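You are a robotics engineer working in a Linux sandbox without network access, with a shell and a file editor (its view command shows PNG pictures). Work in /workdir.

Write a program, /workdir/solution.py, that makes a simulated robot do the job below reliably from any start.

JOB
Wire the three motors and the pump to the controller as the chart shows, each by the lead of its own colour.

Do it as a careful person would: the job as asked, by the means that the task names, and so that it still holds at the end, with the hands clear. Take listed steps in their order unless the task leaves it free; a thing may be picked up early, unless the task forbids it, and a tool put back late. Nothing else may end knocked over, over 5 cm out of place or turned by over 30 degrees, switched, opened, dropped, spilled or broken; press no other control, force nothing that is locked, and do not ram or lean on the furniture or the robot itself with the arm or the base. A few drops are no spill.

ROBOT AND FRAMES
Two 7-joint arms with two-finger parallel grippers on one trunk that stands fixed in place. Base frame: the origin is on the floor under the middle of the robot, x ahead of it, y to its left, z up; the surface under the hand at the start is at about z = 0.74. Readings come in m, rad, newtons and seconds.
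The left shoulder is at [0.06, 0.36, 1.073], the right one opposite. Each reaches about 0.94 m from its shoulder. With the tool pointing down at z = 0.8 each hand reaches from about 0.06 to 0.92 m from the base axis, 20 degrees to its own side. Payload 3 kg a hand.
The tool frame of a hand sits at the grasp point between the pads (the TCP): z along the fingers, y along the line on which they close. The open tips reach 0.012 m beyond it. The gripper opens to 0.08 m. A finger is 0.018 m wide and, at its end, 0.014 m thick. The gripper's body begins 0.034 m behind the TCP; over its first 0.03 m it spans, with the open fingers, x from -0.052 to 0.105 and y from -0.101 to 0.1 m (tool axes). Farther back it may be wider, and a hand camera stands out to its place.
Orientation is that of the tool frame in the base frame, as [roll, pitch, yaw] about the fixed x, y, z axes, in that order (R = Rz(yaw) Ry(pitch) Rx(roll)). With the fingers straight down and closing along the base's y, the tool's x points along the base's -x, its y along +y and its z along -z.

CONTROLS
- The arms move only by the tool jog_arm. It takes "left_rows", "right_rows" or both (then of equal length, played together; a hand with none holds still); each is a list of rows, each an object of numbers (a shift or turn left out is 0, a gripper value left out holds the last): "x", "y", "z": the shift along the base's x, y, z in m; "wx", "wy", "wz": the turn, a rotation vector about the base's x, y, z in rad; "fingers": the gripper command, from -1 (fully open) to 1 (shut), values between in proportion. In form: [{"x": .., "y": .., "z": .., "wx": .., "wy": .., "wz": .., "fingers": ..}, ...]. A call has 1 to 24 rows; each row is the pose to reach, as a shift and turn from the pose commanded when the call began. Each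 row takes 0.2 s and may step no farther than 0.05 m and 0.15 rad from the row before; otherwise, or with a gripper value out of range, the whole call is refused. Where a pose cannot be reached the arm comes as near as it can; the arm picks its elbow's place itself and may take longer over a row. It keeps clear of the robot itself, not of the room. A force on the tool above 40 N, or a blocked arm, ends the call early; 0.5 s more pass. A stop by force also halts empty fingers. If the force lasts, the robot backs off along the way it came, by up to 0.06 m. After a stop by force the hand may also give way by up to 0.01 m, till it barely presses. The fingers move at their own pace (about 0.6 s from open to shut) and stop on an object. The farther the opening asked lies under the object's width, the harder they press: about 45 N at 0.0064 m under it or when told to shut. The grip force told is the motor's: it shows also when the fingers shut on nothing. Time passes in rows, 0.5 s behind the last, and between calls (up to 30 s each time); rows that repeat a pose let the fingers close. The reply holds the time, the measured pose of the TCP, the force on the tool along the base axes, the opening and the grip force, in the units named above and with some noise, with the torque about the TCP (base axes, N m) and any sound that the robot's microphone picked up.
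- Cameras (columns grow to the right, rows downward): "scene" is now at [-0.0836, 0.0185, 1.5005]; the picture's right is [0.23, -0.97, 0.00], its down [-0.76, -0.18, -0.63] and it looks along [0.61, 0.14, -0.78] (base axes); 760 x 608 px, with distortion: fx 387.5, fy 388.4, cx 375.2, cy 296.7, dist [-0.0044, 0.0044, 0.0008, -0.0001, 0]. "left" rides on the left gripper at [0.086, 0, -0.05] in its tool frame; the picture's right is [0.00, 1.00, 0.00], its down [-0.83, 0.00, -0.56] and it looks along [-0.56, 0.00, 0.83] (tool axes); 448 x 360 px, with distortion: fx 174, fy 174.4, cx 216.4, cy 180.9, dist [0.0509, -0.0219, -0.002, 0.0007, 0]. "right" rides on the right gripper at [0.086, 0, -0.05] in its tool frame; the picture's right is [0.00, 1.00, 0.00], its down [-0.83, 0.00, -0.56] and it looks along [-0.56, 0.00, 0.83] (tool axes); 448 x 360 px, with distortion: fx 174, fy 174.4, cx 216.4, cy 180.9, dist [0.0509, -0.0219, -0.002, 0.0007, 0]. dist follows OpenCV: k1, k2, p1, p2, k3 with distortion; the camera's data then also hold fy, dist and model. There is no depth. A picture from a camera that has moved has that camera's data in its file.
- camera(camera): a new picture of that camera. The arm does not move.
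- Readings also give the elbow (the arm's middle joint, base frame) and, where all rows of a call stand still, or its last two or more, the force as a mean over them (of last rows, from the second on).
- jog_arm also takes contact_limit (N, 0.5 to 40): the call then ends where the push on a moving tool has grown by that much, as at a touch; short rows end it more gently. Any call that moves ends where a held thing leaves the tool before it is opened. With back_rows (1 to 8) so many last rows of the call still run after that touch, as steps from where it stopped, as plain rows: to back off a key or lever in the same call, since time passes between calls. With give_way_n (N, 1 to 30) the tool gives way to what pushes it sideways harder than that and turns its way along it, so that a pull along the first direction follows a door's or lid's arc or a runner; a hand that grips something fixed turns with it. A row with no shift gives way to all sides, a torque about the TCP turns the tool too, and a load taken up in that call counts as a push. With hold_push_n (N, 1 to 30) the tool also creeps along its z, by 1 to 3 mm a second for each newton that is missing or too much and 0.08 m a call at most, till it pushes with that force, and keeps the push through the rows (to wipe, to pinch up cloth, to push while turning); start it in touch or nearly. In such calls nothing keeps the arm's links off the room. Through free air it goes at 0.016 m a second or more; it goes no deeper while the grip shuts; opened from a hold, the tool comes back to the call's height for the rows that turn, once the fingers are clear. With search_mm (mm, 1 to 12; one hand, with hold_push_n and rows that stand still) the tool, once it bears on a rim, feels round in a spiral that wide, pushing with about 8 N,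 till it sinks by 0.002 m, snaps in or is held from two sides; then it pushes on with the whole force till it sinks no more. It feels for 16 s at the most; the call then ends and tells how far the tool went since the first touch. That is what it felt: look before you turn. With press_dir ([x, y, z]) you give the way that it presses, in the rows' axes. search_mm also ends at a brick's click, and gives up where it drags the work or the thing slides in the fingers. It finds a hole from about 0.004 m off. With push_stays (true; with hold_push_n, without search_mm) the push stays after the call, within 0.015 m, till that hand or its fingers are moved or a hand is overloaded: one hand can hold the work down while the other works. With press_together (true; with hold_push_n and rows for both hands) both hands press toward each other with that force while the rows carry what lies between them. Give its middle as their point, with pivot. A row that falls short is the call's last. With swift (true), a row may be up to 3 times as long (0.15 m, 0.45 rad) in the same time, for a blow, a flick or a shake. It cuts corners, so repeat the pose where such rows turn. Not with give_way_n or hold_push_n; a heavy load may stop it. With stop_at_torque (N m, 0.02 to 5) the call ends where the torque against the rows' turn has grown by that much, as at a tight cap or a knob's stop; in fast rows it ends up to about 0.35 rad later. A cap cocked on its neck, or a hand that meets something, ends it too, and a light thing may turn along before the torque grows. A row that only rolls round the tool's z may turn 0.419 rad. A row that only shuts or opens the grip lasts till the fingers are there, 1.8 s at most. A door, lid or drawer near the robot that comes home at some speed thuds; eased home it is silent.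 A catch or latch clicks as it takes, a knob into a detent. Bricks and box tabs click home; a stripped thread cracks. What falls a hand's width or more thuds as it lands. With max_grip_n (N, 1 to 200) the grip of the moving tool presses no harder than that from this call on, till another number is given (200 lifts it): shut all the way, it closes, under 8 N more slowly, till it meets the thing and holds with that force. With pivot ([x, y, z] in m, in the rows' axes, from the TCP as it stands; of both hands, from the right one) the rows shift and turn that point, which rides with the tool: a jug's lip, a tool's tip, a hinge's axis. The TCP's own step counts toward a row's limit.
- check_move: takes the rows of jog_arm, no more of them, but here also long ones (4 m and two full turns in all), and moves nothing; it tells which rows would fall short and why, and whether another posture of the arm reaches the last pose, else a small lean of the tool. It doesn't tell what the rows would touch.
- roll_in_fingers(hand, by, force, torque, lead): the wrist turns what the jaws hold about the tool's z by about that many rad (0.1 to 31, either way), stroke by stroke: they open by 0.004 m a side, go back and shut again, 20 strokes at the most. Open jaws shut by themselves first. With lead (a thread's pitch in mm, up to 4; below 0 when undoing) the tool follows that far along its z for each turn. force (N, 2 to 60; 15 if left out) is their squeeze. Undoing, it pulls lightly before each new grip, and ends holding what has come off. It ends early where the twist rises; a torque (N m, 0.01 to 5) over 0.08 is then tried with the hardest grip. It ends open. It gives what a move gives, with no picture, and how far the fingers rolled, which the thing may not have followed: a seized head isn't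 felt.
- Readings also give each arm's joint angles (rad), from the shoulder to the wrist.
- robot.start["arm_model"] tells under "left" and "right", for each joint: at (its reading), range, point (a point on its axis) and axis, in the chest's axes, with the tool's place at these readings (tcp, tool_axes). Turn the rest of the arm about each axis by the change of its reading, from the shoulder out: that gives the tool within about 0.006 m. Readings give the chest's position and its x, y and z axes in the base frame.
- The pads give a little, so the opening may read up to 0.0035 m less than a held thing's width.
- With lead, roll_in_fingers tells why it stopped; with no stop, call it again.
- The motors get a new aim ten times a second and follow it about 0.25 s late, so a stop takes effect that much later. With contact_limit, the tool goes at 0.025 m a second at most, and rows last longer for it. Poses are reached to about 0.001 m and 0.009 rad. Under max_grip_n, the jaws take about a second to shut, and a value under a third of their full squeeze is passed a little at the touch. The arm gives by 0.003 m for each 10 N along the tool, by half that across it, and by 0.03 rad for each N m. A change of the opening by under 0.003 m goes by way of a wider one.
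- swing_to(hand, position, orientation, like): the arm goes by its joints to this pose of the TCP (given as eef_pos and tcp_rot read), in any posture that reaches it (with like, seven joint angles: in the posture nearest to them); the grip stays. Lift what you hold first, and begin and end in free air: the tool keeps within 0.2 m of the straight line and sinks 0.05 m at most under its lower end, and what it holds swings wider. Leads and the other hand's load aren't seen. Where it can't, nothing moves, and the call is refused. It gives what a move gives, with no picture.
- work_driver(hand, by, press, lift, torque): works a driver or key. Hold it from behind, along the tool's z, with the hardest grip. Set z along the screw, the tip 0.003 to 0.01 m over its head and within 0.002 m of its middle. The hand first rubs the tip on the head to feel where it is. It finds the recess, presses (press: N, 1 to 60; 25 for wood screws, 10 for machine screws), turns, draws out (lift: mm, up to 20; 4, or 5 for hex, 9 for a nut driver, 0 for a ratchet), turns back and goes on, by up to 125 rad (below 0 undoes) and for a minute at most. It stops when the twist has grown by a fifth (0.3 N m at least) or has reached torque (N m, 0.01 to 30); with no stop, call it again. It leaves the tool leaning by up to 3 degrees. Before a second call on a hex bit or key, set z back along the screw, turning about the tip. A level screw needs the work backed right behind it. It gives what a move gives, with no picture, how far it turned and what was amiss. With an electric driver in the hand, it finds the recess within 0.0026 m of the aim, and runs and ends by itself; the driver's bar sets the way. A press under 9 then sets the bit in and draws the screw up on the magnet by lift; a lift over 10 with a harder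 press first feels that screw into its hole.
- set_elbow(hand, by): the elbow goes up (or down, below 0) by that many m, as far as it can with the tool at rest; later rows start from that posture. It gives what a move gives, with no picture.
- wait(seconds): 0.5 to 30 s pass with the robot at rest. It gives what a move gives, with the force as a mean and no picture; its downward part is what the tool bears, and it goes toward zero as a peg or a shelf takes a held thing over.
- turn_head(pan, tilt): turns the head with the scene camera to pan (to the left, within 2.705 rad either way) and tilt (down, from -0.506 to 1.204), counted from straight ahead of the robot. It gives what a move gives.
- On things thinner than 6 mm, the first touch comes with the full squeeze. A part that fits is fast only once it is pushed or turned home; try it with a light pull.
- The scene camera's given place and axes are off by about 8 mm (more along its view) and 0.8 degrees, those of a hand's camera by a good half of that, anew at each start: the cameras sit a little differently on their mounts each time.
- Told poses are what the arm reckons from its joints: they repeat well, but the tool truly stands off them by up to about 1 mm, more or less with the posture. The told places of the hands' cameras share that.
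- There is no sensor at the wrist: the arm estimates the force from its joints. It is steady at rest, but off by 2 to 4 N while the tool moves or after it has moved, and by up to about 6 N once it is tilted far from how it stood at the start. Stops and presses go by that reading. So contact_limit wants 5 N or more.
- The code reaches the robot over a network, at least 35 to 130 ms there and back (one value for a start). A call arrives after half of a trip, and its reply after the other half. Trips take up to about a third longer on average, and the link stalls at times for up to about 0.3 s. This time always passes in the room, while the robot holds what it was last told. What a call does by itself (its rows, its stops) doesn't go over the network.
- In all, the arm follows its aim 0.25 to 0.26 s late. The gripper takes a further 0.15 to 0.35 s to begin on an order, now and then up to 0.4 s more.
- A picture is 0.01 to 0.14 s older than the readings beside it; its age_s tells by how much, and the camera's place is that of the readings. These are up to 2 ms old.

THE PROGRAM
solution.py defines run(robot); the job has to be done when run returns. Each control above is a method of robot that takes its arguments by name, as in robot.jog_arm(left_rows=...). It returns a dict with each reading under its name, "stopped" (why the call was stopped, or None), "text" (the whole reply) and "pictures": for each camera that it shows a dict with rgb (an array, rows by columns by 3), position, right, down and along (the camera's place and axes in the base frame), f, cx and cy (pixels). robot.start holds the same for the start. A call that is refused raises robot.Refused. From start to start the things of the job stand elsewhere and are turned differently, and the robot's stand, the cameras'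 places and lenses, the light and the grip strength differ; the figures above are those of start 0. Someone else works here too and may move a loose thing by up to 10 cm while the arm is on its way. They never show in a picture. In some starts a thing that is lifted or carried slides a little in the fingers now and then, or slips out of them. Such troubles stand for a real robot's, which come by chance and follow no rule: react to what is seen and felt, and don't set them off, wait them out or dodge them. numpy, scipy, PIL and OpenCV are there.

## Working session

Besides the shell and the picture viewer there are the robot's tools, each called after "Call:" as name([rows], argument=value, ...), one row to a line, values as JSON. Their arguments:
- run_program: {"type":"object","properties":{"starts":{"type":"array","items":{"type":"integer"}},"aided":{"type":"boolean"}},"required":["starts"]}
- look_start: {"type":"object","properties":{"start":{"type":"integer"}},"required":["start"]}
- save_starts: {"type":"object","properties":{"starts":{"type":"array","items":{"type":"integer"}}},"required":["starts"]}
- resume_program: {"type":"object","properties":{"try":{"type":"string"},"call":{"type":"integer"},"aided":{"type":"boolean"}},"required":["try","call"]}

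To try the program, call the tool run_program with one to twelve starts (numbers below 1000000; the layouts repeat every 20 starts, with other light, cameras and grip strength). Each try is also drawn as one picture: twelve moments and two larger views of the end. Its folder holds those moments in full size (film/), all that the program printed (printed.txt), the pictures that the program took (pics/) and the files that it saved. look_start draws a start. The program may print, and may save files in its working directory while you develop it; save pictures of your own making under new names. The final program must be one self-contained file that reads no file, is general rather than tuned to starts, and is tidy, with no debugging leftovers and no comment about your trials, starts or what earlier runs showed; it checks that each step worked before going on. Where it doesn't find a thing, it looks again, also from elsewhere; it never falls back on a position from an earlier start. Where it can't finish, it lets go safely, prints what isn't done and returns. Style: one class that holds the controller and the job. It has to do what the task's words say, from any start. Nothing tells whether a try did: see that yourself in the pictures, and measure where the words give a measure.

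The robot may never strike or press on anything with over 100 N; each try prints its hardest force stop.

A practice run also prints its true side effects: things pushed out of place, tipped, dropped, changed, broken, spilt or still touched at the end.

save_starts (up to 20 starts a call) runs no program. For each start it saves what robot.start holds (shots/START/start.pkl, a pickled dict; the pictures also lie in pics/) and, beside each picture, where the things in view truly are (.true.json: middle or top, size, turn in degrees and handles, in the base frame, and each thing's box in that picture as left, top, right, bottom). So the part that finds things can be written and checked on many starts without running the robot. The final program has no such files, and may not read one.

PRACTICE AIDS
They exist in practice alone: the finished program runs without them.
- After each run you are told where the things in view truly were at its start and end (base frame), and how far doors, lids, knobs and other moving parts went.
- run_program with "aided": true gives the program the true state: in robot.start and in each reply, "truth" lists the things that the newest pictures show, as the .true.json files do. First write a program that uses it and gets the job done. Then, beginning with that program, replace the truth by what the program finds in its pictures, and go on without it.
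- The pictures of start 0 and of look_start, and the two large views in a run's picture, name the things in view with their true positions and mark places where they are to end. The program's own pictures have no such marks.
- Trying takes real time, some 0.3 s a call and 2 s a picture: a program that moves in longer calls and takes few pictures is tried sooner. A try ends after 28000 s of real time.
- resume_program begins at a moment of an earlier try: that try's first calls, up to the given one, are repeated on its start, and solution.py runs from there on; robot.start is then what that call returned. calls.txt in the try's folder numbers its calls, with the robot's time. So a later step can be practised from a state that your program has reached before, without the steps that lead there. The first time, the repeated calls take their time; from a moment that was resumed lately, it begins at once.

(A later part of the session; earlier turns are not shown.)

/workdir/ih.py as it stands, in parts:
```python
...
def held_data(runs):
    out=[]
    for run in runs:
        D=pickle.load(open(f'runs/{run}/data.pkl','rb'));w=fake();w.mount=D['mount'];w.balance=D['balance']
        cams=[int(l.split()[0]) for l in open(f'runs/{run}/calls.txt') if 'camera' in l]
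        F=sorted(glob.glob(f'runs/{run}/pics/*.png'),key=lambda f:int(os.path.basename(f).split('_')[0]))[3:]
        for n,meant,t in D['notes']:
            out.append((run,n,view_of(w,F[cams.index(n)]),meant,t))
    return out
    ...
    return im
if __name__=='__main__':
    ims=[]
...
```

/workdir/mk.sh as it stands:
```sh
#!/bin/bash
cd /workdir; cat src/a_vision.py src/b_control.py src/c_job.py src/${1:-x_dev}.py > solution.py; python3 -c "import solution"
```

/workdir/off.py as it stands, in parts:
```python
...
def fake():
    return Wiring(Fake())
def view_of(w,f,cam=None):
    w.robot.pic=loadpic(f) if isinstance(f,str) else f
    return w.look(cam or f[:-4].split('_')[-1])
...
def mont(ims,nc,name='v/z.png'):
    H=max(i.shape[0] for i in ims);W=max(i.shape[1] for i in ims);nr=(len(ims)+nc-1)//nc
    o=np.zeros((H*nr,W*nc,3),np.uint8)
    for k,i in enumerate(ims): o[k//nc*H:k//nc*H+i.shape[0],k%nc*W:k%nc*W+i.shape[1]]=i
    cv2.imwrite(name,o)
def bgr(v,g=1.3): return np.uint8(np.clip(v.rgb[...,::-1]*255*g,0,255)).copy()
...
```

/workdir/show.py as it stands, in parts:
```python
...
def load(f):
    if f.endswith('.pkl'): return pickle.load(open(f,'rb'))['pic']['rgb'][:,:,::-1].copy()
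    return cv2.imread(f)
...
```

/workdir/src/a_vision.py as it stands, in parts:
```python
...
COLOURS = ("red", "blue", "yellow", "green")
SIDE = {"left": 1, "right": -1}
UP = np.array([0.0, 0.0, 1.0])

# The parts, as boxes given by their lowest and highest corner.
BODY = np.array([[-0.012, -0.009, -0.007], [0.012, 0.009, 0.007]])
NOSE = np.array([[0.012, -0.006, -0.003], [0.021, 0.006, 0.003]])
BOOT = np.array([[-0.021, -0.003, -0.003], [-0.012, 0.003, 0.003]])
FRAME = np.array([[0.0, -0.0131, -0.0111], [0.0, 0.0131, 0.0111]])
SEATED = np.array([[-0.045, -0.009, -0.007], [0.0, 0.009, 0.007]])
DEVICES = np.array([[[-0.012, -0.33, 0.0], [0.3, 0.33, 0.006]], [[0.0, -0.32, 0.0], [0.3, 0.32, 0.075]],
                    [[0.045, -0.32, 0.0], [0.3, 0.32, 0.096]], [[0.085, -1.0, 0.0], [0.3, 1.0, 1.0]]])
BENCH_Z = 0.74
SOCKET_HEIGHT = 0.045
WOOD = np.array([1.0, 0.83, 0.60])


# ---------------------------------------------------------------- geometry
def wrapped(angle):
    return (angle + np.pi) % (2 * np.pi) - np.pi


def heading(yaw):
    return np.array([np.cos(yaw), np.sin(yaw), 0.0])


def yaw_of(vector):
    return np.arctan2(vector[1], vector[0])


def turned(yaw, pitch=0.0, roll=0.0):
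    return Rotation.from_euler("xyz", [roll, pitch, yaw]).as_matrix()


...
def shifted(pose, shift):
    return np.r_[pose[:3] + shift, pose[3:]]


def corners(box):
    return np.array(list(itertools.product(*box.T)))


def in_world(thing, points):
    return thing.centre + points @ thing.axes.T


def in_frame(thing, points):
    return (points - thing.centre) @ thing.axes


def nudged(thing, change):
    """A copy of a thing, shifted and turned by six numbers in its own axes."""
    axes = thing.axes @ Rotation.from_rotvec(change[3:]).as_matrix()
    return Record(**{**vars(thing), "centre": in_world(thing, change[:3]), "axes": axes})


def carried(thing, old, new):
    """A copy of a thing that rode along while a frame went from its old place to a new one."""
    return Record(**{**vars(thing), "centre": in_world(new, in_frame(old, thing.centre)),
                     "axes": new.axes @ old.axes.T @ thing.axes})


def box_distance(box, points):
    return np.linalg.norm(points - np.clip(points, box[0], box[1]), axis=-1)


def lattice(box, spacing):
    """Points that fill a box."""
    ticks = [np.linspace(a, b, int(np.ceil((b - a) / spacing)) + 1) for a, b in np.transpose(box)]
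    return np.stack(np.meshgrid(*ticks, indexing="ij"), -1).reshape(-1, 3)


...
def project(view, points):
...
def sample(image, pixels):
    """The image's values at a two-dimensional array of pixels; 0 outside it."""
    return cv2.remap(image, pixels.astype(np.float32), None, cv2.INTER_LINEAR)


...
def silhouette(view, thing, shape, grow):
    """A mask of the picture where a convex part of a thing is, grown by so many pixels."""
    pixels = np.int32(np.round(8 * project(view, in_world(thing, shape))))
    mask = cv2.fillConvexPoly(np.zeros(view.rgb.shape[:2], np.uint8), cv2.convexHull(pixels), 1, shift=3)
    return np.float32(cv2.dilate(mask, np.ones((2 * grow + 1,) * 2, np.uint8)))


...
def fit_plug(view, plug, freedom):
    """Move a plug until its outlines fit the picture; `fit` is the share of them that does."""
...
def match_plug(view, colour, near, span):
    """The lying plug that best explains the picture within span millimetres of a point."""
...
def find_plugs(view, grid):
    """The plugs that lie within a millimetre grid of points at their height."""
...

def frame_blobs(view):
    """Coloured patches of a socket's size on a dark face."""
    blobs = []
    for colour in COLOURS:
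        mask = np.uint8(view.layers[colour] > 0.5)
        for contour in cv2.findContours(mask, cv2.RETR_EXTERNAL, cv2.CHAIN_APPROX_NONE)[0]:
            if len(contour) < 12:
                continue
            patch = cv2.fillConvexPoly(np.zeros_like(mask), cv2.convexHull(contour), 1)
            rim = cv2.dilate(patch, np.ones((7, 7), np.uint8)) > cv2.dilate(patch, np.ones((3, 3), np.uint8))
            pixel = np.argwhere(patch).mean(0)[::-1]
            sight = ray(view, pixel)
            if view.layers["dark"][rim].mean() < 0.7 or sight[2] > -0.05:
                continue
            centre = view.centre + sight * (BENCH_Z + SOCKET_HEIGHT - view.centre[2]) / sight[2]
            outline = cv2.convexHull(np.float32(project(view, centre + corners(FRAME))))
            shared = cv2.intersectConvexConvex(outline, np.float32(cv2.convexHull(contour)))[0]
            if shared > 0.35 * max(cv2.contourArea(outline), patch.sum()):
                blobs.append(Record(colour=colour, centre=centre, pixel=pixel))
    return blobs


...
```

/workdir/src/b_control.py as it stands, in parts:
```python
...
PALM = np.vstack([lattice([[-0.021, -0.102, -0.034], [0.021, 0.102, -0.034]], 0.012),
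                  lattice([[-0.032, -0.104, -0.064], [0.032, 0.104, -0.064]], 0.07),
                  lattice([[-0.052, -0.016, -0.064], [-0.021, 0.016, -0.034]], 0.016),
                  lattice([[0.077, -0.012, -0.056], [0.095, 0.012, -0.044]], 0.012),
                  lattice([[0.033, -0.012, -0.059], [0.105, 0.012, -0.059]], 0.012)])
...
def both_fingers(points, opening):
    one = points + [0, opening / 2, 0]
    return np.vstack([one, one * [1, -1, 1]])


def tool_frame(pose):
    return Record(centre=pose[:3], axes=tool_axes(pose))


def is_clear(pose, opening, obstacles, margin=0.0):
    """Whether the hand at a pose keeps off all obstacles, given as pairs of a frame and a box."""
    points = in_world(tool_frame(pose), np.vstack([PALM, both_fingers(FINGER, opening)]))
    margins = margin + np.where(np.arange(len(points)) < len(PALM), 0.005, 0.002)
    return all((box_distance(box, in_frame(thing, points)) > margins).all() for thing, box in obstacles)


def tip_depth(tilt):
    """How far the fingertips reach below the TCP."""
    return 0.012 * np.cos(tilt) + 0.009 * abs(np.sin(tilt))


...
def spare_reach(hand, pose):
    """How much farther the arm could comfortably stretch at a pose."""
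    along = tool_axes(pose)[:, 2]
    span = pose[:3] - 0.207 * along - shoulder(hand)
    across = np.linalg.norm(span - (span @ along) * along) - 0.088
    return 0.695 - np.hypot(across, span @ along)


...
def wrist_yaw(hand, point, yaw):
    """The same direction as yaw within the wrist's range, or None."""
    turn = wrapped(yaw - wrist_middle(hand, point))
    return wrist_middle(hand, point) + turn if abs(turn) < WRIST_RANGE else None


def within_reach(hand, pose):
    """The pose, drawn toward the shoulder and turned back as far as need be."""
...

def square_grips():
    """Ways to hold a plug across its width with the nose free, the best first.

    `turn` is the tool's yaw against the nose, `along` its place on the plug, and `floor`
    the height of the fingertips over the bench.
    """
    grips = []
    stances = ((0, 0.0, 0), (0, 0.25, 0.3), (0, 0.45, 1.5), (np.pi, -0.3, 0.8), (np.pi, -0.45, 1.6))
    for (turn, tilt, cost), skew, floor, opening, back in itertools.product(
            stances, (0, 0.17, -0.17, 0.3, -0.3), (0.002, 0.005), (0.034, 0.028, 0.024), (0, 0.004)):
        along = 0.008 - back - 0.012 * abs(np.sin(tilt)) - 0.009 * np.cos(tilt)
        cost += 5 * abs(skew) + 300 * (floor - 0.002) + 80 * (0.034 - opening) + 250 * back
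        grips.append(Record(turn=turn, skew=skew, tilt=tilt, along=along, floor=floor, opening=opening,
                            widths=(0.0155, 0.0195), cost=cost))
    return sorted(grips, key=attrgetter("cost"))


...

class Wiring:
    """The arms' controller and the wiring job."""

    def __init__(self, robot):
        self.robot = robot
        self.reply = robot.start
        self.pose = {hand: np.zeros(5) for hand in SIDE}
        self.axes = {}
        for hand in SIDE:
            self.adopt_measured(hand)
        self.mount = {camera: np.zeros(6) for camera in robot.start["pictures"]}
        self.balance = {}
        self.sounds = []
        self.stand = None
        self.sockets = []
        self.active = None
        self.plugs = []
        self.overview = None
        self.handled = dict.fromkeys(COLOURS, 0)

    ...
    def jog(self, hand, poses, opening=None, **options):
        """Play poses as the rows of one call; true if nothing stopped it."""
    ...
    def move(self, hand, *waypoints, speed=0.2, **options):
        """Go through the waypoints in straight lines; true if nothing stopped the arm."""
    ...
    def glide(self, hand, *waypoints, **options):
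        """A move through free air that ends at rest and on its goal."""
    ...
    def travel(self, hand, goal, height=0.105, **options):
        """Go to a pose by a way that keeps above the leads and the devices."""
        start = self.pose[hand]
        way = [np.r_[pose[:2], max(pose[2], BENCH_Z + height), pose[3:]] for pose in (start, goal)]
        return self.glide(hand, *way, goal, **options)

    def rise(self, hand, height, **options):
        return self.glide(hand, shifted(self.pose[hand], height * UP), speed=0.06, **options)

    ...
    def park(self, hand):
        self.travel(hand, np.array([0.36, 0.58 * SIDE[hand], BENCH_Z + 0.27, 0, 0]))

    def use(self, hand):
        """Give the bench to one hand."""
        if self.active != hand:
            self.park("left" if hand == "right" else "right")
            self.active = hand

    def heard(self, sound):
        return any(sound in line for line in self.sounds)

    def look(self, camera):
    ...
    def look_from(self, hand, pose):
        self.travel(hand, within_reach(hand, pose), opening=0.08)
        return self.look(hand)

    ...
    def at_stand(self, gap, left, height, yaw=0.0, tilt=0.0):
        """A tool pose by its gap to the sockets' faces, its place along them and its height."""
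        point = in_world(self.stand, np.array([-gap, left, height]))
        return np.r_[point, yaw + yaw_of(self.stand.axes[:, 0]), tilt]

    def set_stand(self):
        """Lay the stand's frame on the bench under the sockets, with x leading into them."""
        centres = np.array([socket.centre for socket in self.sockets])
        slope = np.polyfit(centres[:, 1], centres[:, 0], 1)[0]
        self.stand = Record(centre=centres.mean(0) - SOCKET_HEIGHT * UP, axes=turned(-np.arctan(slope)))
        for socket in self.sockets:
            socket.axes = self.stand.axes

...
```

```bash
cd /workdir && cat > src/c_job.py <<'EOF'

    def open_sockets(self, colour=None):
        return [socket for socket in self.sockets if not socket.filled and colour in (None, socket.colour)]

    def mate(self, socket):
        """The socket at the other end of the same lead."""
        return next(other for other in self.sockets if other.colour == socket.colour and other is not socket)

    def home(self, hand, socket):
        """The plug as it sits in a socket, by the measure of one hand."""
        return Record(colour=socket.colour, centre=socket.places[hand] - BODY[1, 0] * self.inward,
                      axes=self.stand.axes, yaw=yaw_of(self.inward))

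    # ------------------------------------------------------------ finding plugs

    def survey_plugs(self):
        """Look over the bench, from more places as long as a loose plug is missing."""
        grid = in_world(self.stand, lattice([[-0.32, -0.4, 0.007], [0.0, 0.5, 0.007]], 0.001).reshape(321, -1, 3))
        found = []
        for left in (0, 0.17, -0.17):
            view = self.look_from(self.active, self.at_stand(0.11, left, 0.18, tilt=-0.2))
            if left == 0:
                self.overview = view
            found += [plug for plug in find_plugs(view, grid) if plug.score > 0.9]
            self.plugs = []
            for plug in sorted(found, key=attrgetter("score"), reverse=True):
                rivals = [other for other in self.plugs if other.colour == plug.colour]
                if len(rivals) < len(self.open_sockets(plug.colour)) and all(apart(plug, other) > 0.014 for other in rivals):
                    self.plugs.append(plug)
            if sum(plug.score > 1.15 for plug in self.plugs) == len(self.open_sockets()):
                break

    def find_again(self, view, plug):
        """Update a plug from a new picture; false if it is no longer about there."""
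        for span in (6, 20):
            seen = match_plug(view, plug.colour, plug.centre, span)
            if seen.score > (1.25 if span < 10 else 0.95) and min(self.plugs, key=lambda p: apart(p, seen)) is plug:
                vars(plug).update(vars(match_plug(view, plug.colour, seen.centre, 6)))
                return True
        return False

    # ------------------------------------------------------------ planning

    def obstacles(self, target):
        boxes = [(self.stand, box) for box in DEVICES]
        boxes += [(socket, SEATED) for socket in self.sockets if socket.filled]
        return boxes + [(plug, box) for plug in self.plugs if plug is not target for box in (BODY, NOSE, BOOT)]

    def seat_pose(self, hand, plug, grip, socket):
        """The tool pose that has the plug home in the socket, or None if the arm cannot get there."""
        home, square = self.home(hand, socket), Record(**{**vars(grip), "skew": 0})
        seat, start = grip_pose(hand, home, square), grip_pose(hand, plug, grip)
        if seat is not None and abs(seat[3] - start[3] - wrapped(home.yaw - plug.yaw)) < 1:
            return seat
        return None

    def cables_at(self, plug, cables, pose, points, heights):
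        """The share of tool points that would come down on a cable at any of the heights."""
        flat = in_world(tool_frame(pose), points) * [1, 1, 0]
        layers = flat + (self.stand.centre[2] + np.array(heights))[:, None, None] * UP
        return sample(cables, project(plug.view, layers)).mean()

    def best_grasp(self, plug, grips, obstacles, socket=None, margin=0.0, like=None):
        """The cheapest clear grasp; with a socket, one from which the plug can be pushed into it."""
        cables, best = stray_cables(plug), None
        for grip, hand in itertools.product(grips, socket.places if socket else SIDE):
            if best and grip.cost >= best.cost:
                break
            pose = grip_pose(hand, plug, grip)
            seat = self.seat_pose(hand, plug, grip, socket) if socket and pose is not None else pose
            if seat is None:
                continue
            cost = grip.cost + 0.1 * (hand != self.active)
            cost += 20 * max(0.0, 0.025 - min(spare_reach(hand, pose), spare_reach(hand, seat)))
            cost += 2 * bool(like and (hand != like.hand or abs(pose[3] - like.pose[3]) > 1))
            cost += self.cables_at(plug, cables, pose, grip.soles, [0.003]) * (40 if grip.floor < 0.004 else 3)
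            lowest = in_frame(self.stand, in_world(tool_frame(pose), PALM))[:, 2].min()
            if (not best or cost < best.cost) and lowest > 0.008 and is_clear(pose, grip.opening, obstacles, margin):
                best = Record(hand=hand, grip=grip, pose=pose, seat=seat, cost=cost)
        return best

    def plan_grasp(self, plug, socket=None, like=None):
        """A grasp for wiring the plug to a socket or, without one, just for moving it."""
        grips = SQUARE_GRIPS if socket else CARRYING_GRIPS
        return self.best_grasp(plug, grips, self.obstacles(plug), socket, like=like)

    def entry(self, plug, grasp):
        """Where to lower the fingers so that they brush other cables aside on their way to the grasp."""
        cables, obstacles = stray_cables(plug), self.obstacles(plug)
        jaws = lattice([[-0.009, -0.018, 0.012], [0.009, 0.018, 0.012]], 0.002)
        best, least = grasp.pose, self.cables_at(plug, cables, grasp.pose, jaws, [0.014]) - 0.01
        for way in (1, -1):
            for distance in np.arange(0.01, 0.065, 0.01):
                pose = shifted(grasp.pose, way * distance * heading(grasp.pose[3]))
                if spare_reach(grasp.hand, pose) < 0 or not is_clear(pose, grasp.grip.opening, obstacles):
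                    break
                cost = 3 * self.cables_at(plug, cables, pose, jaws, [0.003, 0.014, 0.03]) + 0.2 * distance
                if cost < least:
                    best, least = pose, cost
        return best

    def clutter(self, spot, length, width):
        """The share of the ground round a spot that is not bare bench."""
        ground = in_world(spot, lattice([[-length, -width, -0.004], [length, width, -0.004]], 0.002))
        return 1 - sample(self.overview.layers["wood"], project(self.overview, ground[None])).mean()

    def free_spot(self, plug, socket, grasp):
        """The tool pose at which the grasp can lay the plug to be wired from there, or None."""
        obstacles = self.obstacles(plug)
        bend = plug.centre - LEAD_LENGTH / 2 * heading(plug.yaw)
        spots = []
        for centre in in_world(self.stand, lattice([[-0.23, -0.27, 0.007], [-0.095, 0.33, 0.007]], 0.015)):
            yaw = plug.yaw + np.clip(wrapped(yaw_of(centre - bend) - plug.yaw), -0.6, 0.6)
            spot = Record(colour=plug.colour, centre=centre, axes=turned(yaw), yaw=yaw, view=self.overview)
            spot.cost = (0.5 * apart(spot, plug) + abs(LEAD_LENGTH / 2 - np.linalg.norm(centre - bend))
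                         + self.clutter(spot, 0.024, 0.03))
            if all(apart(spot, other) > 0.05 for other in self.plugs if other is not plug):
                spots.append(spot)
        for spot in sorted(spots, key=attrgetter("cost")):
            pose = grip_pose(grasp.hand, spot, grasp.grip)
            if (pose is not None and abs(pose[3] - grasp.pose[3]) < 1
                    and is_clear(pose, grasp.grip.opening, obstacles, 0.004)
                    and self.best_grasp(spot, PLAIN_GRIPS, obstacles, socket, margin=0.012)):
                return pose
        return None

    def landing(self, socket):
        """A clear place on the bench for the free end that belongs in a socket."""
        left = in_frame(self.stand, socket.centre)[1]
        centres = in_world(self.stand, lattice([[-0.2, left - 0.08, 0.007], [-0.14, left + 0.08, 0.007]], 0.02))
        aim = in_world(self.stand, np.array([-0.18, left, 0.007]))
        return min(centres, key=lambda centre: self.clutter(Record(centre=centre, axes=self.stand.axes), 0.045, 0.05)
                   + 0.5 * np.linalg.norm(centre - aim))

    # ------------------------------------------------------------ handling

    def holds(self, grasp):
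        return grasp.grip.widths[0] < self.opening(grasp.hand) < grasp.grip.widths[1]

    def let_go(self, hand, opening):
        self.grip(hand, max(opening, self.opening(hand) + 0.005))
        self.rise(hand, 0.04)

    def close_on(self, grasp, entry):
        """Lower the open fingers at the entry, go to the grasp and shut them; true if they hold."""
        hand, opening = grasp.hand, grasp.grip.opening
        self.travel(hand, shifted(entry, 0.025 * UP), LOOK_HEIGHT, opening=opening)
        self.move(hand, entry, grasp.pose, contact_limit=8)
        if np.linalg.norm(self.tool(hand).centre - grasp.pose[:3]) < 0.003:
            self.grip(hand, 0)
            if self.holds(grasp):
                return True
        self.grip(hand, opening)
        self.rise(hand, 0.04)
        return False

    def pick(self, plug, socket=None):
        """Grasp a lying plug after a close look at it; None if that fails."""
        grasp = self.plan_grasp(plug, socket)
        for _ in range(3):
            self.use(grasp.hand)
            above = grasp.pose[:3] * [1, 1, 0] + 0.025 * heading(grasp.pose[3]) + (BENCH_Z + LOOK_HEIGHT) * UP
            view = self.look_from(grasp.hand, np.r_[above, grasp.pose[3], min(grasp.pose[4], 0) / 2])
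            if not self.find_again(view, plug):
                return None
            grasp, before = self.plan_grasp(plug, socket, like=grasp), grasp
            if not grasp:
                return None
            if grasp.hand == before.hand and abs(grasp.pose[3] - before.pose[3]) < 1:
                return grasp if self.close_on(grasp, self.entry(plug, grasp)) else None
        return None

    def lay_down(self, grasp, pose, height):
        """Lay the held plug on the bench at a tool pose; a hand that has lost it only draws back."""
        hand = grasp.hand
        if self.opening(hand) > 0.004:
            self.travel(hand, shifted(pose, 0.015 * UP), height, speed=0.1)
        if self.opening(hand) > 0.004:
            self.move(hand, pose, contact_limit=6)
        self.let_go(hand, grasp.grip.opening)

    def shift_plug(self, plug, socket):
        """Move a plug to where it can be grasped for wiring; false if no way to do so is seen."""
        grasp = self.plan_grasp(plug)
        if not grasp or self.free_spot(plug, socket, grasp) is None:
            return False
        grasp = self.pick(plug)
        if grasp:
            spot = self.free_spot(plug, socket, grasp)
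            self.lay_down(grasp, grasp.pose if spot is None else spot, 0.05)
        return True

    def lay_out(self, grasp, socket):
        """Lift the whole lead by the held plug and lay it down with its free end in the open."""
        hand, landing = grasp.hand, self.landing(self.mate(socket))
        turn = 1.7 * np.sign(in_frame(self.mate(socket), socket.centre)[1])
        away = heading(yaw_of(self.inward) + turn)

        def over(distance, height):
            point = landing + distance * away + height * UP
            return within_reach(hand, np.r_[point, grasp.seat[3] + turn, grasp.seat[4]])

        arc = [over(0.48 * np.sin(angle), 0.48 * np.cos(angle)) for angle in (0.1, 0.4, 0.7)]
        if not self.glide(hand, shifted(self.pose[hand], 0.1 * UP), over(0, 0.42), speed=0.15):
            return False
        self.move(hand, over(0, LEAD_LENGTH + 0.05), contact_limit=10)
        return self.holds(grasp) and self.glide(hand, *arc, over(0.3, 0.1), speed=0.1)

    def held_plug(self, hand, guess):
        """The held plug as the hand's camera sees it; it and the guess are in the tool frame."""
        view, tool = self.look(hand), self.tool(hand)
        freedom, best = [0.006, 0.003, 0.006, 0.01, 0.3, 0.02], None
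        for shift, pitch in itertools.product((0, 0.003, -0.003), (0, 0.25, -0.25)):
            start = nudged(carried(guess, ORIGIN, tool), np.array([shift, 0, shift, 0, pitch, 0]))
            fitted = fit_plug(view, fit_plug(view, start, freedom), freedom)
            if best is None or fitted.fit > best.fit + 0.1:
                best = fitted
            if best.fit > 0.6:
                break
        best.sight = (best.centre - view.centre) @ tool.axes
        return carried(best, tool, ORIGIN)

    def true_seat(self, grasp, socket, meant, first):
        """The seating pose allowing for how the plug has slid since its first picture; None if too far."""
        now = self.held_plug(grasp.hand, first)
        if first.fit < 0.45:
            return grasp.seat
        if now.fit < 0.4:
            return None
        offset, sight = in_frame(meant, first.centre), first.sight @ meant.axes
        slide = in_frame(meant, now.centre) - offset
        pitch = Rotation.from_matrix(first.axes.T @ now.axes).as_rotvec()[1]
        offset = np.clip(offset - sight * offset[2] / sight[2], [-0.006, -0.002, 0], [0.006, 0.002, 0])
        change = np.r_[offset, 0, 0, 0]
        if np.linalg.norm(slide) > 0.0015 or abs(pitch) > 0.06:
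            change += [slide[0], 0, slide[2], 0, pitch, 0]
        plug = nudged(meant, change)
        tool = carried(ORIGIN, plug, self.home(grasp.hand, socket))
        seat = np.r_[tool.centre, grasp.seat[3], np.arcsin(-tool.axes[2, 0])]
        self.note(socket, meant, first, now, change)
        devices = [(self.stand, box) for box in DEVICES]
        if abs(pitch) > 0.25 or np.linalg.norm(slide) > 0.006 or not is_clear(seat, 0.018, devices, -0.001):
            return None
        return seat

    def push_home(self, hand, seat):
        """Push the held plug into the socket before it; true if it snapped in."""
        self.sounds.clear()
        self.move(hand, shifted(seat, 0.002 * self.inward), speed=0.01, contact_limit=10)
        if self.opening(hand) > 0.004:
            self.jog(hand, [self.pose[hand]] * 9, hold_push_n=20, search_mm=3, press_dir=self.inward.tolist())
        return self.heard("snap") and not self.heard("pop")

    def connect(self, grasp, socket, lay_out):
        """Take the held plug to its socket and push it home, or else put it down again."""
        hand = grasp.hand
        meant = carried(self.home(hand, socket), tool_frame(grasp.seat), ORIGIN)
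        first = self.held_plug(hand, meant)
        waiting = shifted(grasp.seat, self.stand.axes @ [-0.065, 0.035 * SIDE[hand], 0.025])
        if (not lay_out or self.lay_out(grasp, socket)) and self.travel(hand, waiting, 0.075, speed=0.12):
            seat = self.true_seat(grasp, socket, meant, first) if self.holds(grasp) else None
            if seat is not None:
                before = shifted(seat, -0.017 * self.inward)
                if self.glide(hand, shifted(before, 0.025 * UP), before, speed=0.07) and self.push_home(hand, seat):
                    socket.filled = True
                    socket.grasp = Record(hand=hand, pose=self.pose[hand], seat=seat,
                                          grip=Record(**{**vars(grasp.grip), "opening": 0.023}))
                    self.let_go(hand, 0.023)
                    return
                self.move(hand, before, speed=0.04)
        spot = Record(centre=self.landing(socket), yaw=yaw_of(self.inward))
        pose = within_reach(hand, shifted(grasp.seat, spot.centre - self.home(hand, socket).centre))
        self.lay_down(grasp, pose, 0.075)

    def grasp_seated(self, socket):
        self.use(socket.grasp.hand)
        return self.close_on(socket.grasp, socket.grasp.pose)

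    def begin_again(self, socket):
        """Pull a plug out again so as to draw the lead's other end from where it cannot be grasped."""
        grasp = socket.grasp
        if self.grasp_seated(socket):
            self.move(grasp.hand, shifted(grasp.pose, -0.015 * self.inward), contact_limit=30)
            self.glide(grasp.hand, shifted(grasp.pose, 0.025 * UP - 0.02 * self.inward),
                       shifted(grasp.pose, 0.05 * UP - 0.06 * self.inward), speed=0.07)
            socket.filled = False
            self.connect(grasp, socket, lay_out=True)

    # ------------------------------------------------------------ the job

    def pairings(self, colour):
        """A lead's loose plugs with the sockets that leave its cable uncrossed, the device's end first."""
        plugs = [plug for plug in self.plugs if plug.colour == colour]
        sockets = self.open_sockets(colour)
        if len(plugs) == 2:
            left = np.cross(UP, plugs[0].axes[:, 0] + plugs[1].axes[:, 0])
            plugs.sort(key=lambda plug: plug.centre @ left)
        pairs = list(zip(plugs, sockets) if len(plugs) == 2 else itertools.product(plugs, sockets))
        return sorted(pairs, key=lambda pair: -apart(pair[1], self.stand))

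    def lies_awry(self, plug, socket):
        """Whether carrying this plug straight to its socket could swing the lead's other end astray."""
        if self.mate(socket).filled:
            return False
        gaps = [-in_frame(self.stand, other.centre)[0] for other in self.plugs
                if other.colour == plug.colour and other is not plug]
        bend = plug.centre - LEAD_LENGTH / 2 * heading(plug.yaw)
        return not gaps or gaps[0] < 0.11 or np.linalg.norm(bend - socket.centre) > 0.37

    def lead_order(self):
        """The unfinished leads, ordered so that their loops will fall on few of the loose plugs."""
        def cover(colour, later):
            a, b = (socket.centre - 0.05 * self.inward for socket in self.sockets if socket.colour == colour)
            bend = (a + b) / 2 - 0.18 * self.inward
            loop = np.vstack([np.linspace(a, bend, 30), np.linspace(b, bend, 30)])
            return sum(np.exp(-(np.linalg.norm((loop - plug.centre)[:, :2], axis=1).min() / 0.05) ** 2)
                       for plug in self.plugs if plug.colour in later)

        colours = [colour for colour in COLOURS if self.open_sockets(colour)]
        order = min(itertools.permutations(colours),
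                    key=lambda order: sum(cover(colour, order[i + 1:]) for i, colour in enumerate(order)))
        return sorted(order, key=lambda colour: (self.handled[colour] // 7, self.handled[colour] == 0))

    def advance(self, colour):
        """Take the next step with a lead; false if there is none to take."""
        for plug, socket in self.pairings(colour):
            if self.plan_grasp(plug, socket):
                grasp = self.pick(plug, socket)
                if grasp:
                    self.connect(grasp, socket, self.lies_awry(plug, socket))
                return True
            if self.shift_plug(plug, socket):
                return True
        for socket in self.sockets:
            if socket.colour == colour and socket.filled:
                self.begin_again(socket)
                return True
        return False

    def wire(self):
        for _ in range(24):
            if not self.open_sockets():
                break
            self.survey_plugs()
            for colour in self.lead_order():
                if self.advance(colour):
                    self.handled[colour] += 1
                    break
            else:
                break

    def run(self):
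        if self.survey_stand():
            self.wire()
            for socket in self.open_sockets():
                print(f"Not done: a {socket.colour} socket has no plug in it.")
        else:
            print("Not done: the sockets could not be found.")
        self.park(self.active)
EOF
python3 - <<'EOF'
s=open('src/a_vision.py').read()
s=s.replace('''def box_distance(''','''def apart(one, other):
    return np.linalg.norm(one.centre - other.centre)


def box_distance(''')
s=s.replace("UP = np.array([0.0, 0.0, 1.0])\n","UP = np.array([0.0, 0.0, 1.0])\nORIGIN = Record(centre=np.zeros(3), axes=np.eye(3))\n")
s=s.replace("SOCKET_HEIGHT = 0.045\n","SOCKET_HEIGHT = 0.045\nLOOK_HEIGHT = 0.095\nLEAD_LENGTH = 0.5\n")
s=s.replace('''def frame_blobs(view):''','''def stray_cables(plug):
    """The leads in the plug's picture, less the plug itself and the cable right behind it."""
    own = sum(silhouette(plug.view, plug, corners(box), 3) for box in (BODY, TAIL))
    return plug.view.layers["lead"] - plug.view.layers[plug.colour] * np.minimum(own, 1)


def frame_blobs(view):''')
s=s.replace("FRAME = np","TAIL = np.array([[-0.08, -0.006, -0.005], [-0.012, 0.006, 0.003]])\nFRAME = np",1)
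open('src/a_vision.py','w').write(s)
s=open('src/b_control.py').read()
old=s[s.index("def square_grips"):s.index("class Wiring")]
new='''def make_grip(turn, skew, tilt, along, floor, opening, widths, cost):
    """A way to hold a lying plug.

    The tool is turned from the nose by `turn` plus `skew` and stands `along` the plug from
    its middle, with the fingertips `floor` over the bench. The fingers come down at
    `opening`, and a good hold reads an opening within `widths`.
    """
    sweep = lattice([[-0.009, 0, 0.012], [0.009, 0.004 + opening / 2, 0.012]], 0.003)
    return Record(turn=turn, skew=skew, tilt=tilt, along=along, floor=floor, opening=opening,
                  widths=widths, cost=cost, soles=both_fingers(sweep, 0.02))


def square_grips(skews=(0,), floors=(0.002,), openings=(0.034,), setbacks=(0,)):
    """Grips across the plug's width that leave its nose free, the best first."""
    grips = []
    stances = ((0, 0.0, 0), (0, 0.25, 0.3), (0, 0.45, 2.0), (np.pi, -0.3, 0.8), (np.pi, -0.45, 1.6))
    for (turn, tilt, cost), skew, floor, opening, back in itertools.product(stances, skews, floors, openings, setbacks):
        along = 0.008 - back - 0.012 * abs(np.sin(tilt)) - 0.009 * np.cos(tilt)
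        cost += 5 * abs(skew) + (300 + 1000 * abs(tilt)) * (floor - 0.002) + 80 * (0.034 - opening) + 250 * back
        grips.append(make_grip(turn, skew, tilt, along, floor, opening, (0.0155, 0.0195), cost))
    return sorted(grips, key=attrgetter("cost"))


def pinching_grips():
    """Grips that serve only to move a plug: by its length, or by two opposite corners."""
    grips = []
    for turn, tilt in itertools.product((np.pi / 2, -np.pi / 2), (0, 0.3, -0.3, 0.55, -0.55)):
        for skew, opening in itertools.product((0, 0.18, -0.18), (0.038, 0.031)):
            cost = 2 + abs(tilt) + 5 * abs(skew) + 60 * (0.038 - opening)
            grips.append(make_grip(turn, skew, tilt, 0, 0.0112 - 0.003 * abs(tilt), opening, (0.021, 0.03), cost))
        for skew, floor in itertools.product((0.5, -0.5, 0.7, -0.7), (0.002, 0.0045)):
            grips.append(make_grip(turn, skew, tilt, 0.004, floor, 0.052, (0.0155, 0.04), 4 + abs(tilt) + 200 * floor))
    return grips


def grip_pose(hand, plug, grip):
    """The tool pose for a grip on a level plug, or None where the arm cannot take it."""
    point = plug.centre + grip.along * heading(plug.yaw) + (grip.floor + tip_depth(grip.tilt) + BODY[0, 2]) * UP
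    yaw = wrist_yaw(hand, point, plug.yaw + grip.turn + grip.skew)
    if yaw is not None and spare_reach(hand, np.r_[point, yaw, grip.tilt]) > 0:
        return np.r_[point, yaw, grip.tilt]
    return None


PLAIN_GRIPS = square_grips()
SQUARE_GRIPS = square_grips((0, 0.17, -0.17, 0.3, -0.3), (0.002, 0.005), (0.034, 0.028, 0.024), (0, 0.004))
CARRYING_GRIPS = sorted(SQUARE_GRIPS + pinching_grips(), key=attrgetter("cost"))


'''
s=s.replace(old,new)
s=s.replace('''        for socket in self.sockets:
            socket.axes''','''        self.inward = self.stand.axes[:, 0]
        for socket in self.sockets:
            socket.axes''').replace("        self.stand = None\n","        self.stand = None\n        self.inward = None\n")
open('src/b_control.py','w').write(s)
EOF
cat > src/x_dev.py <<'EOF'


import pickle,time
class Dev(Wiring):
    def log(s,*a): print('#%d'%s.n,*a)
    def __init__(s,robot):
        s.n=0;s.truth=None;s.notes=[];s.quiet=False;s.marks=[];s.fmax=0
        class P:
            def __getattr__(_,k):
                f=getattr(robot,k)
                if not callable(f) or k=='Refused': return f
                def g(**kw):
                    r=f(**kw);s.n+=1
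                    if r.get('truth'): s.truth=r['truth']
                    hs=[l[:150] for l in r['text'].splitlines() if l.startswith('heard') or 'short' in l]
                    st=str(r['stopped']).split('): ',1)[-1][:45]
                    if (r['stopped'] or hs) and not (s.quiet and (st[:20] in 'the force on the tool changed|it sank and bears again' or st=='None') and hs in ([],['heard: snap'])): s.log('   ~',st,hs,s.rel(np.array(r[s.active+'_eef_pos']),3) if s.stand and s.active+'_eef_pos' in r else '')
                    return r
                return g
        super().__init__(P())
    def rel(s,p,n=2): return '('+','.join('%.0f'%x for x in (in_frame(s.stand,p[:3])*[-1e3,1e3,1e3])[:n])+')'
    def ps(s,p): return '%s%s%.0f'%(p.colour[0],s.rel(p.centre),np.degrees(p.yaw))+('/%.2f'%p.score if p.score<1.2 else '')
    def true(s,c,p):
        T=[t for t in s.truth or [] if t['name']==c+' plug']
        return min(T,key=lambda t:np.linalg.norm(t['centre']-p)) if T else None
    def survey_stand(s):
        ok=super().survey_stand()
        if ok: s.log('stand',s.stand.centre,np.degrees(yaw_of(s.stand.axes[:,0])).round(2),'L-R',np.mean([k.places['left']-k.places['right'] for k in s.sockets[2:6]],0)*1e3)
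        return ok
    def survey_plugs(s):
        n=s.n;super().survey_plugs();s.marks.append(n);s.log('S',' '.join(map(s.ps,sorted(s.plugs,key=lambda p:p.colour))),'' if len(s.plugs)==len(s.open_sockets()) else 'MISSING')
    def close_on(s,g,entry):
        ok=super().close_on(g,entry)
        s.log(' grasp %s t%.0f s%.2f ti%.2f al%.0f fl%.0f op%.0f c%.1f e%.0f'%(g.hand[0],np.degrees(g.grip.turn),g.grip.skew,g.grip.tilt,g.grip.along*1e3,g.grip.floor*1e3,g.grip.opening*1e3,getattr(g,'cost',0),(entry-g.pose)[:3]@heading(g.pose[3])*1e3),s.rel(g.pose),'%.1f'%(s.opening(g.hand)*1e3) if ok else 'FAILED %.1f'%s.shut);return ok
    shut=0
    def grip(s,hand,opening,**k):
        r=super().grip(hand,opening,**k)
        if opening==0: s.shut=s.opening(hand)*1e3
        return r
    def pick(s,plug,socket=None):
        s.shut=-1;g=super().pick(plug,socket)
        if not g: s.log(' pick FAILED',s.ps(plug))
        return g
    def find_again(s,view,plug):
        ok=super().find_again(view,plug)
        if not ok: s.log(' not seen')
        return ok
    def lay_down(s,grasp,pose,*a):
        s.log(' lay',s.rel(pose));return super().lay_down(grasp,pose,*a)
    def lay_out(s,grasp,socket):
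        s.log(' layout',s.rel(s.landing(s.mate(socket))));return super().lay_out(grasp,socket)
    def begin_again(s,socket):
        s.log(' UNPLUG',socket.colour);return super().begin_again(socket)
    def note(s,socket,meant,first,now,change):
        m=carried(meant,ORIGIN,s.tool(s.active));t=s.true(socket.colour,m.centre)
        s.info='fit %.2f %.2f ch %s %.0f'%(first.fit,now.fit,(change[:3]*1e3).round(1),np.degrees(change[4]))+(' true %s %d'%((in_frame(m,np.array(t['centre']))*1e3).round(1),90-t.get('tilt',0)) if t else '')
    def true_seat(s,*a):
        s.info='nofit';r=super().true_seat(*a)
        if r is None: s.log('  SLID',s.info)
        return r
    def push_home(s,hand,seat,*a):
        s.quiet=True;ok=super().push_home(hand,seat,*a);s.quiet=False;s.log('  push','' if ok else 'FAILED',((s.tool(hand).centre-seat[:3])*1e3).round(1),s.info);return ok
    def run(s):
        try: super().run()
        finally:
            for k in s.sockets: vars(k).pop('grasp',0)
            pickle.dump(dict(marks=s.marks,mount=s.mount,balance=s.balance,stand=s.stand,sockets=s.sockets),open('data.pkl','wb'))
            s.log('end');print(' '*2500)


def run(robot):
    np.set_printoptions(precision=3,suppress=True,linewidth=200)
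    Dev(robot).run()
EOF
cat > ov.py <<'EOF'
# top-down montage of the survey views of a run:  ov.py run [first last]
from off import *
def load_run(run):
    D=pickle.load(open(f'runs/{run}/data.pkl','rb'));w=fake();w.mount=D['mount'];w.balance=D['balance'];w.stand=D['stand'];w.sockets=D['sockets'];w.inward=w.stand.axes[:,0]
    cams=[int(l.split()[0]) for l in open(f'runs/{run}/calls.txt') if 'camera' in l]
    F=sorted(glob.glob(f'runs/{run}/pics/*.png'),key=lambda f:int(os.path.basename(f).split('_')[0]))[3:]
    return w,D,dict(zip(cams,F))
if __name__=='__main__':
  ims=[]
  for arg in sys.argv[1:]:
    run,*rng=arg.split(':');lo,hi=(list(map(int,rng))+[0,9999][len(rng):])
    w,D,F=load_run(run);res=.002
    G=in_world(w.stand,np.stack(np.meshgrid(np.arange(.07,-.32,-res),np.arange(.40,-.40,-res),[.004],indexing='ij'),-1)[:,:,0])
    for m in D['marks']:
        n=min(k for k in F if k>m)
        if not lo<=n<=hi: continue
        v=view_of(w,F[n]);im=sample(bgr(v,.62/np.median(v.rgb[...,0])),project(v,G));cv2.putText(im,run[9:]+' #'+str(n),(3,185),0,.45,(255,0,255),1);ims.append(im)
  mont(ims,3);print(len(ims))
EOF
./mk.sh
```

```text
(no output)
```

Call:
run_program(starts=[0,6,7,12], aided=true)

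```text
start 0: the program ran to its end; ended at 720 s after 456 calls; force stops 4, the hardest at 40 N; side effects: none; picture: runs/012_start0/film.png
truly, at the start (base frame, m): red lead middle [0.493, 0.387, 0.743]; red plug middle [0.436, 0.263, 0.747], turned 170.0 degrees; red plug middle [0.464, 0.244, 0.748], turned 154.0 degrees; blue lead middle [0.591, -0.154, 0.742]; blue plug middle [0.543, -0.019, 0.747], turned 11.0 degrees; blue plug middle [0.587, -0.011, 0.747], turned 11.0 degrees; yellow lead middle [0.548, 0.271, 0.743]; yellow plug middle [0.61, 0.141, 0.747], turned -148.0 degrees; yellow plug middle [0.645, 0.168, 0.747], turned -145.0 degrees; green lead middle [0.41, 0.005, 0.741]; green plug middle [0.465, 0.137, 0.747], turned -32.0 degrees; green plug middle [0.503, 0.114, 0.747], turned -32.0 degrees
truly, at the end (base frame, m): red lead middle [0.412, 0.393, 0.741]; red plug middle [0.462, 0.252, 0.747], turned -151.0 degrees; red plug middle [0.537, 0.317, 0.75], turned -129.0 degrees; blue lead middle [0.531, 0.288, 0.745]; blue plug middle [0.644, 0.335, 0.747], turned -88.0 degrees; blue plug middle [0.622, 0.122, 0.747], turned -162.0 degrees; yellow lead middle [0.524, 0.309, 0.743]; yellow plug middle [0.588, 0.19, 0.747], turned -149.0 degrees; yellow plug middle [0.632, 0.206, 0.747], turned -132.0 degrees; green lead middle [0.546, -0.037, 0.76]; green plug middle [0.666, 0.095, 0.785], turned -99.0 degrees; green plug middle [0.668, -0.18, 0.785], turned -91.0 degrees; nylon roller middle [0.765, 0.83, 0.756], turned -90.0 degrees; nylon roller middle [0.765, 0.87, 0.756], turned -90.0 degrees

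start 6: the program ran to its end; ended at 480 s after 274 calls; force stops 0; side effects: none; picture: runs/012_start6/film.png
truly, at the start (base frame, m): red lead middle [0.547, 0.169, 0.742]; red plug middle [0.547, 0.026, 0.747], turned -171.0 degrees; red plug middle [0.591, 0.033, 0.747], turned -171.0 degrees; blue lead middle [0.733, -0.224, 0.742]; blue plug middle [0.679, -0.092, 0.747], turned 13.0 degrees; blue plug middle [0.722, -0.081, 0.747], turned 13.0 degrees; yellow lead middle [0.737, 0.311, 0.742]; yellow plug middle [0.69, 0.176, 0.747], turned 170.0 degrees; yellow plug middle [0.733, 0.168, 0.747], turned 170.0 degrees; green lead middle [0.579, -0.172, 0.742]; green plug middle [0.59, -0.029, 0.747], turned -13.0 degrees; green plug middle [0.633, -0.039, 0.747], turned -13.0 degrees
truly, at the end (base frame, m): red lead middle [0.647, 0.164, 0.757]; red plug middle [0.768, 0.028, 0.785], turned -90.0 degrees; red plug middle [0.768, 0.3, 0.785], turned -90.0 degrees; blue lead middle [0.64, 0.075, 0.76]; blue plug middle [0.768, 0.19, 0.786], turned -90.0 degrees; blue plug middle [0.768, -0.044, 0.785], turned -90.0 degrees; yellow lead middle [0.64, -0.054, 0.759]; yellow plug middle [0.768, -0.17, 0.785], turned -91.0 degrees; yellow plug middle [0.768, 0.064, 0.785], turned -90.0 degrees; green lead middle [0.646, -0.143, 0.759]; green plug middle [0.768, -0.007, 0.785], turned -92.0 degrees; green plug middle [0.768, -0.28, 0.785], turned -90.0 degrees

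start 7: the program ran to its end; ended at 845 s after 522 calls; force stops 1, the hardest at 40 N; side effects: none; picture: runs/012_start7/film.png
truly, at the start (base frame, m): red lead middle [0.563, 0.371, 0.744]; red plug middle [0.482, 0.251, 0.747], turned 155.0 degrees; red plug middle [0.522, 0.236, 0.748], turned 150.0 degrees; blue lead middle [0.533, -0.137, 0.742]; blue plug middle [0.564, 0.006, 0.747], turned -34.0 degrees; blue plug middle [0.601, -0.018, 0.747], turned -34.0 degrees; yellow lead middle [0.529, 0.237, 0.742]; yellow plug middle [0.547, 0.095, 0.747], turned -164.0 degrees; yellow plug middle [0.589, 0.107, 0.747], turned -164.0 degrees; green lead middle [0.443, -0.223, 0.742]; green plug middle [0.468, -0.082, 0.747], turned -19.0 degrees; green plug middle [0.509, -0.096, 0.747], turned -19.0 degrees
truly, at the end (base frame, m): red lead middle [0.55, 0.212, 0.757]; red plug middle [0.668, 0.078, 0.785], turned -90.0 degrees; red plug middle [0.668, 0.35, 0.785], turned -88.0 degrees; blue lead middle [0.542, 0.159, 0.761]; blue plug middle [0.667, 0.239, 0.785], turned -88.0 degrees; blue plug middle [0.575, 0.057, 0.747], turned 3.0 degrees; yellow lead middle [0.518, 0.005, 0.76]; yellow plug middle [0.668, -0.12, 0.785], turned -91.0 degrees; yellow plug middle [0.525, 0.034, 0.755], turned -152.0 degrees; green lead middle [0.516, -0.008, 0.745]; green plug middle [0.571, 0.021, 0.747], turned -152.0 degrees; green plug middle [0.642, -0.169, 0.747], turned -120.0 degrees

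start 12: the program ran to its end; ended at 498 s after 307 calls; force stops 0; side effects: none; picture: runs/012_start12/film.png
truly, at the start (base frame, m): red lead middle [0.317, 0.286, 0.742]; red plug middle [0.369, 0.153, 0.747], turned -150.0 degrees; red plug middle [0.407, 0.175, 0.747], turned -150.0 degrees; blue lead middle [0.412, -0.198, 0.742]; blue plug middle [0.459, -0.063, 0.747], turned -28.0 degrees; blue plug middle [0.498, -0.084, 0.747], turned -28.0 degrees; yellow lead middle [0.445, 0.206, 0.742]; yellow plug middle [0.438, 0.063, 0.747], turned -174.0 degrees; yellow plug middle [0.482, 0.068, 0.747], turned -174.0 degrees; green lead middle [0.384, -0.124, 0.743]; green plug middle [0.416, -0.002, 0.747], turned 3.0 degrees; green plug middle [0.46, 0.001, 0.747], turned 3.0 degrees; wiring chart middle [0.9, -0.055, 0.873], turned -74.0 degrees
truly, at the end (base frame, m): red lead middle [0.446, 0.164, 0.76]; red plug middle [0.568, 0.028, 0.785], turned -90.0 degrees; red plug middle [0.568, 0.3, 0.785], turned -89.0 degrees; blue lead middle [0.44, 0.076, 0.759]; blue plug middle [0.568, 0.19, 0.785], turned -90.0 degrees; blue plug middle [0.568, -0.044, 0.785], turned -90.0 degrees; yellow lead middle [0.44, -0.053, 0.758]; yellow plug middle [0.568, -0.17, 0.785], turned -90.0 degrees; yellow plug middle [0.568, 0.064, 0.785], turned -90.0 degrees; green lead middle [0.447, -0.134, 0.756]; green plug middle [0.568, -0.008, 0.785], turned -90.0 degrees; green plug middle [0.568, -0.28, 0.785], turned -90.0 degrees
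```

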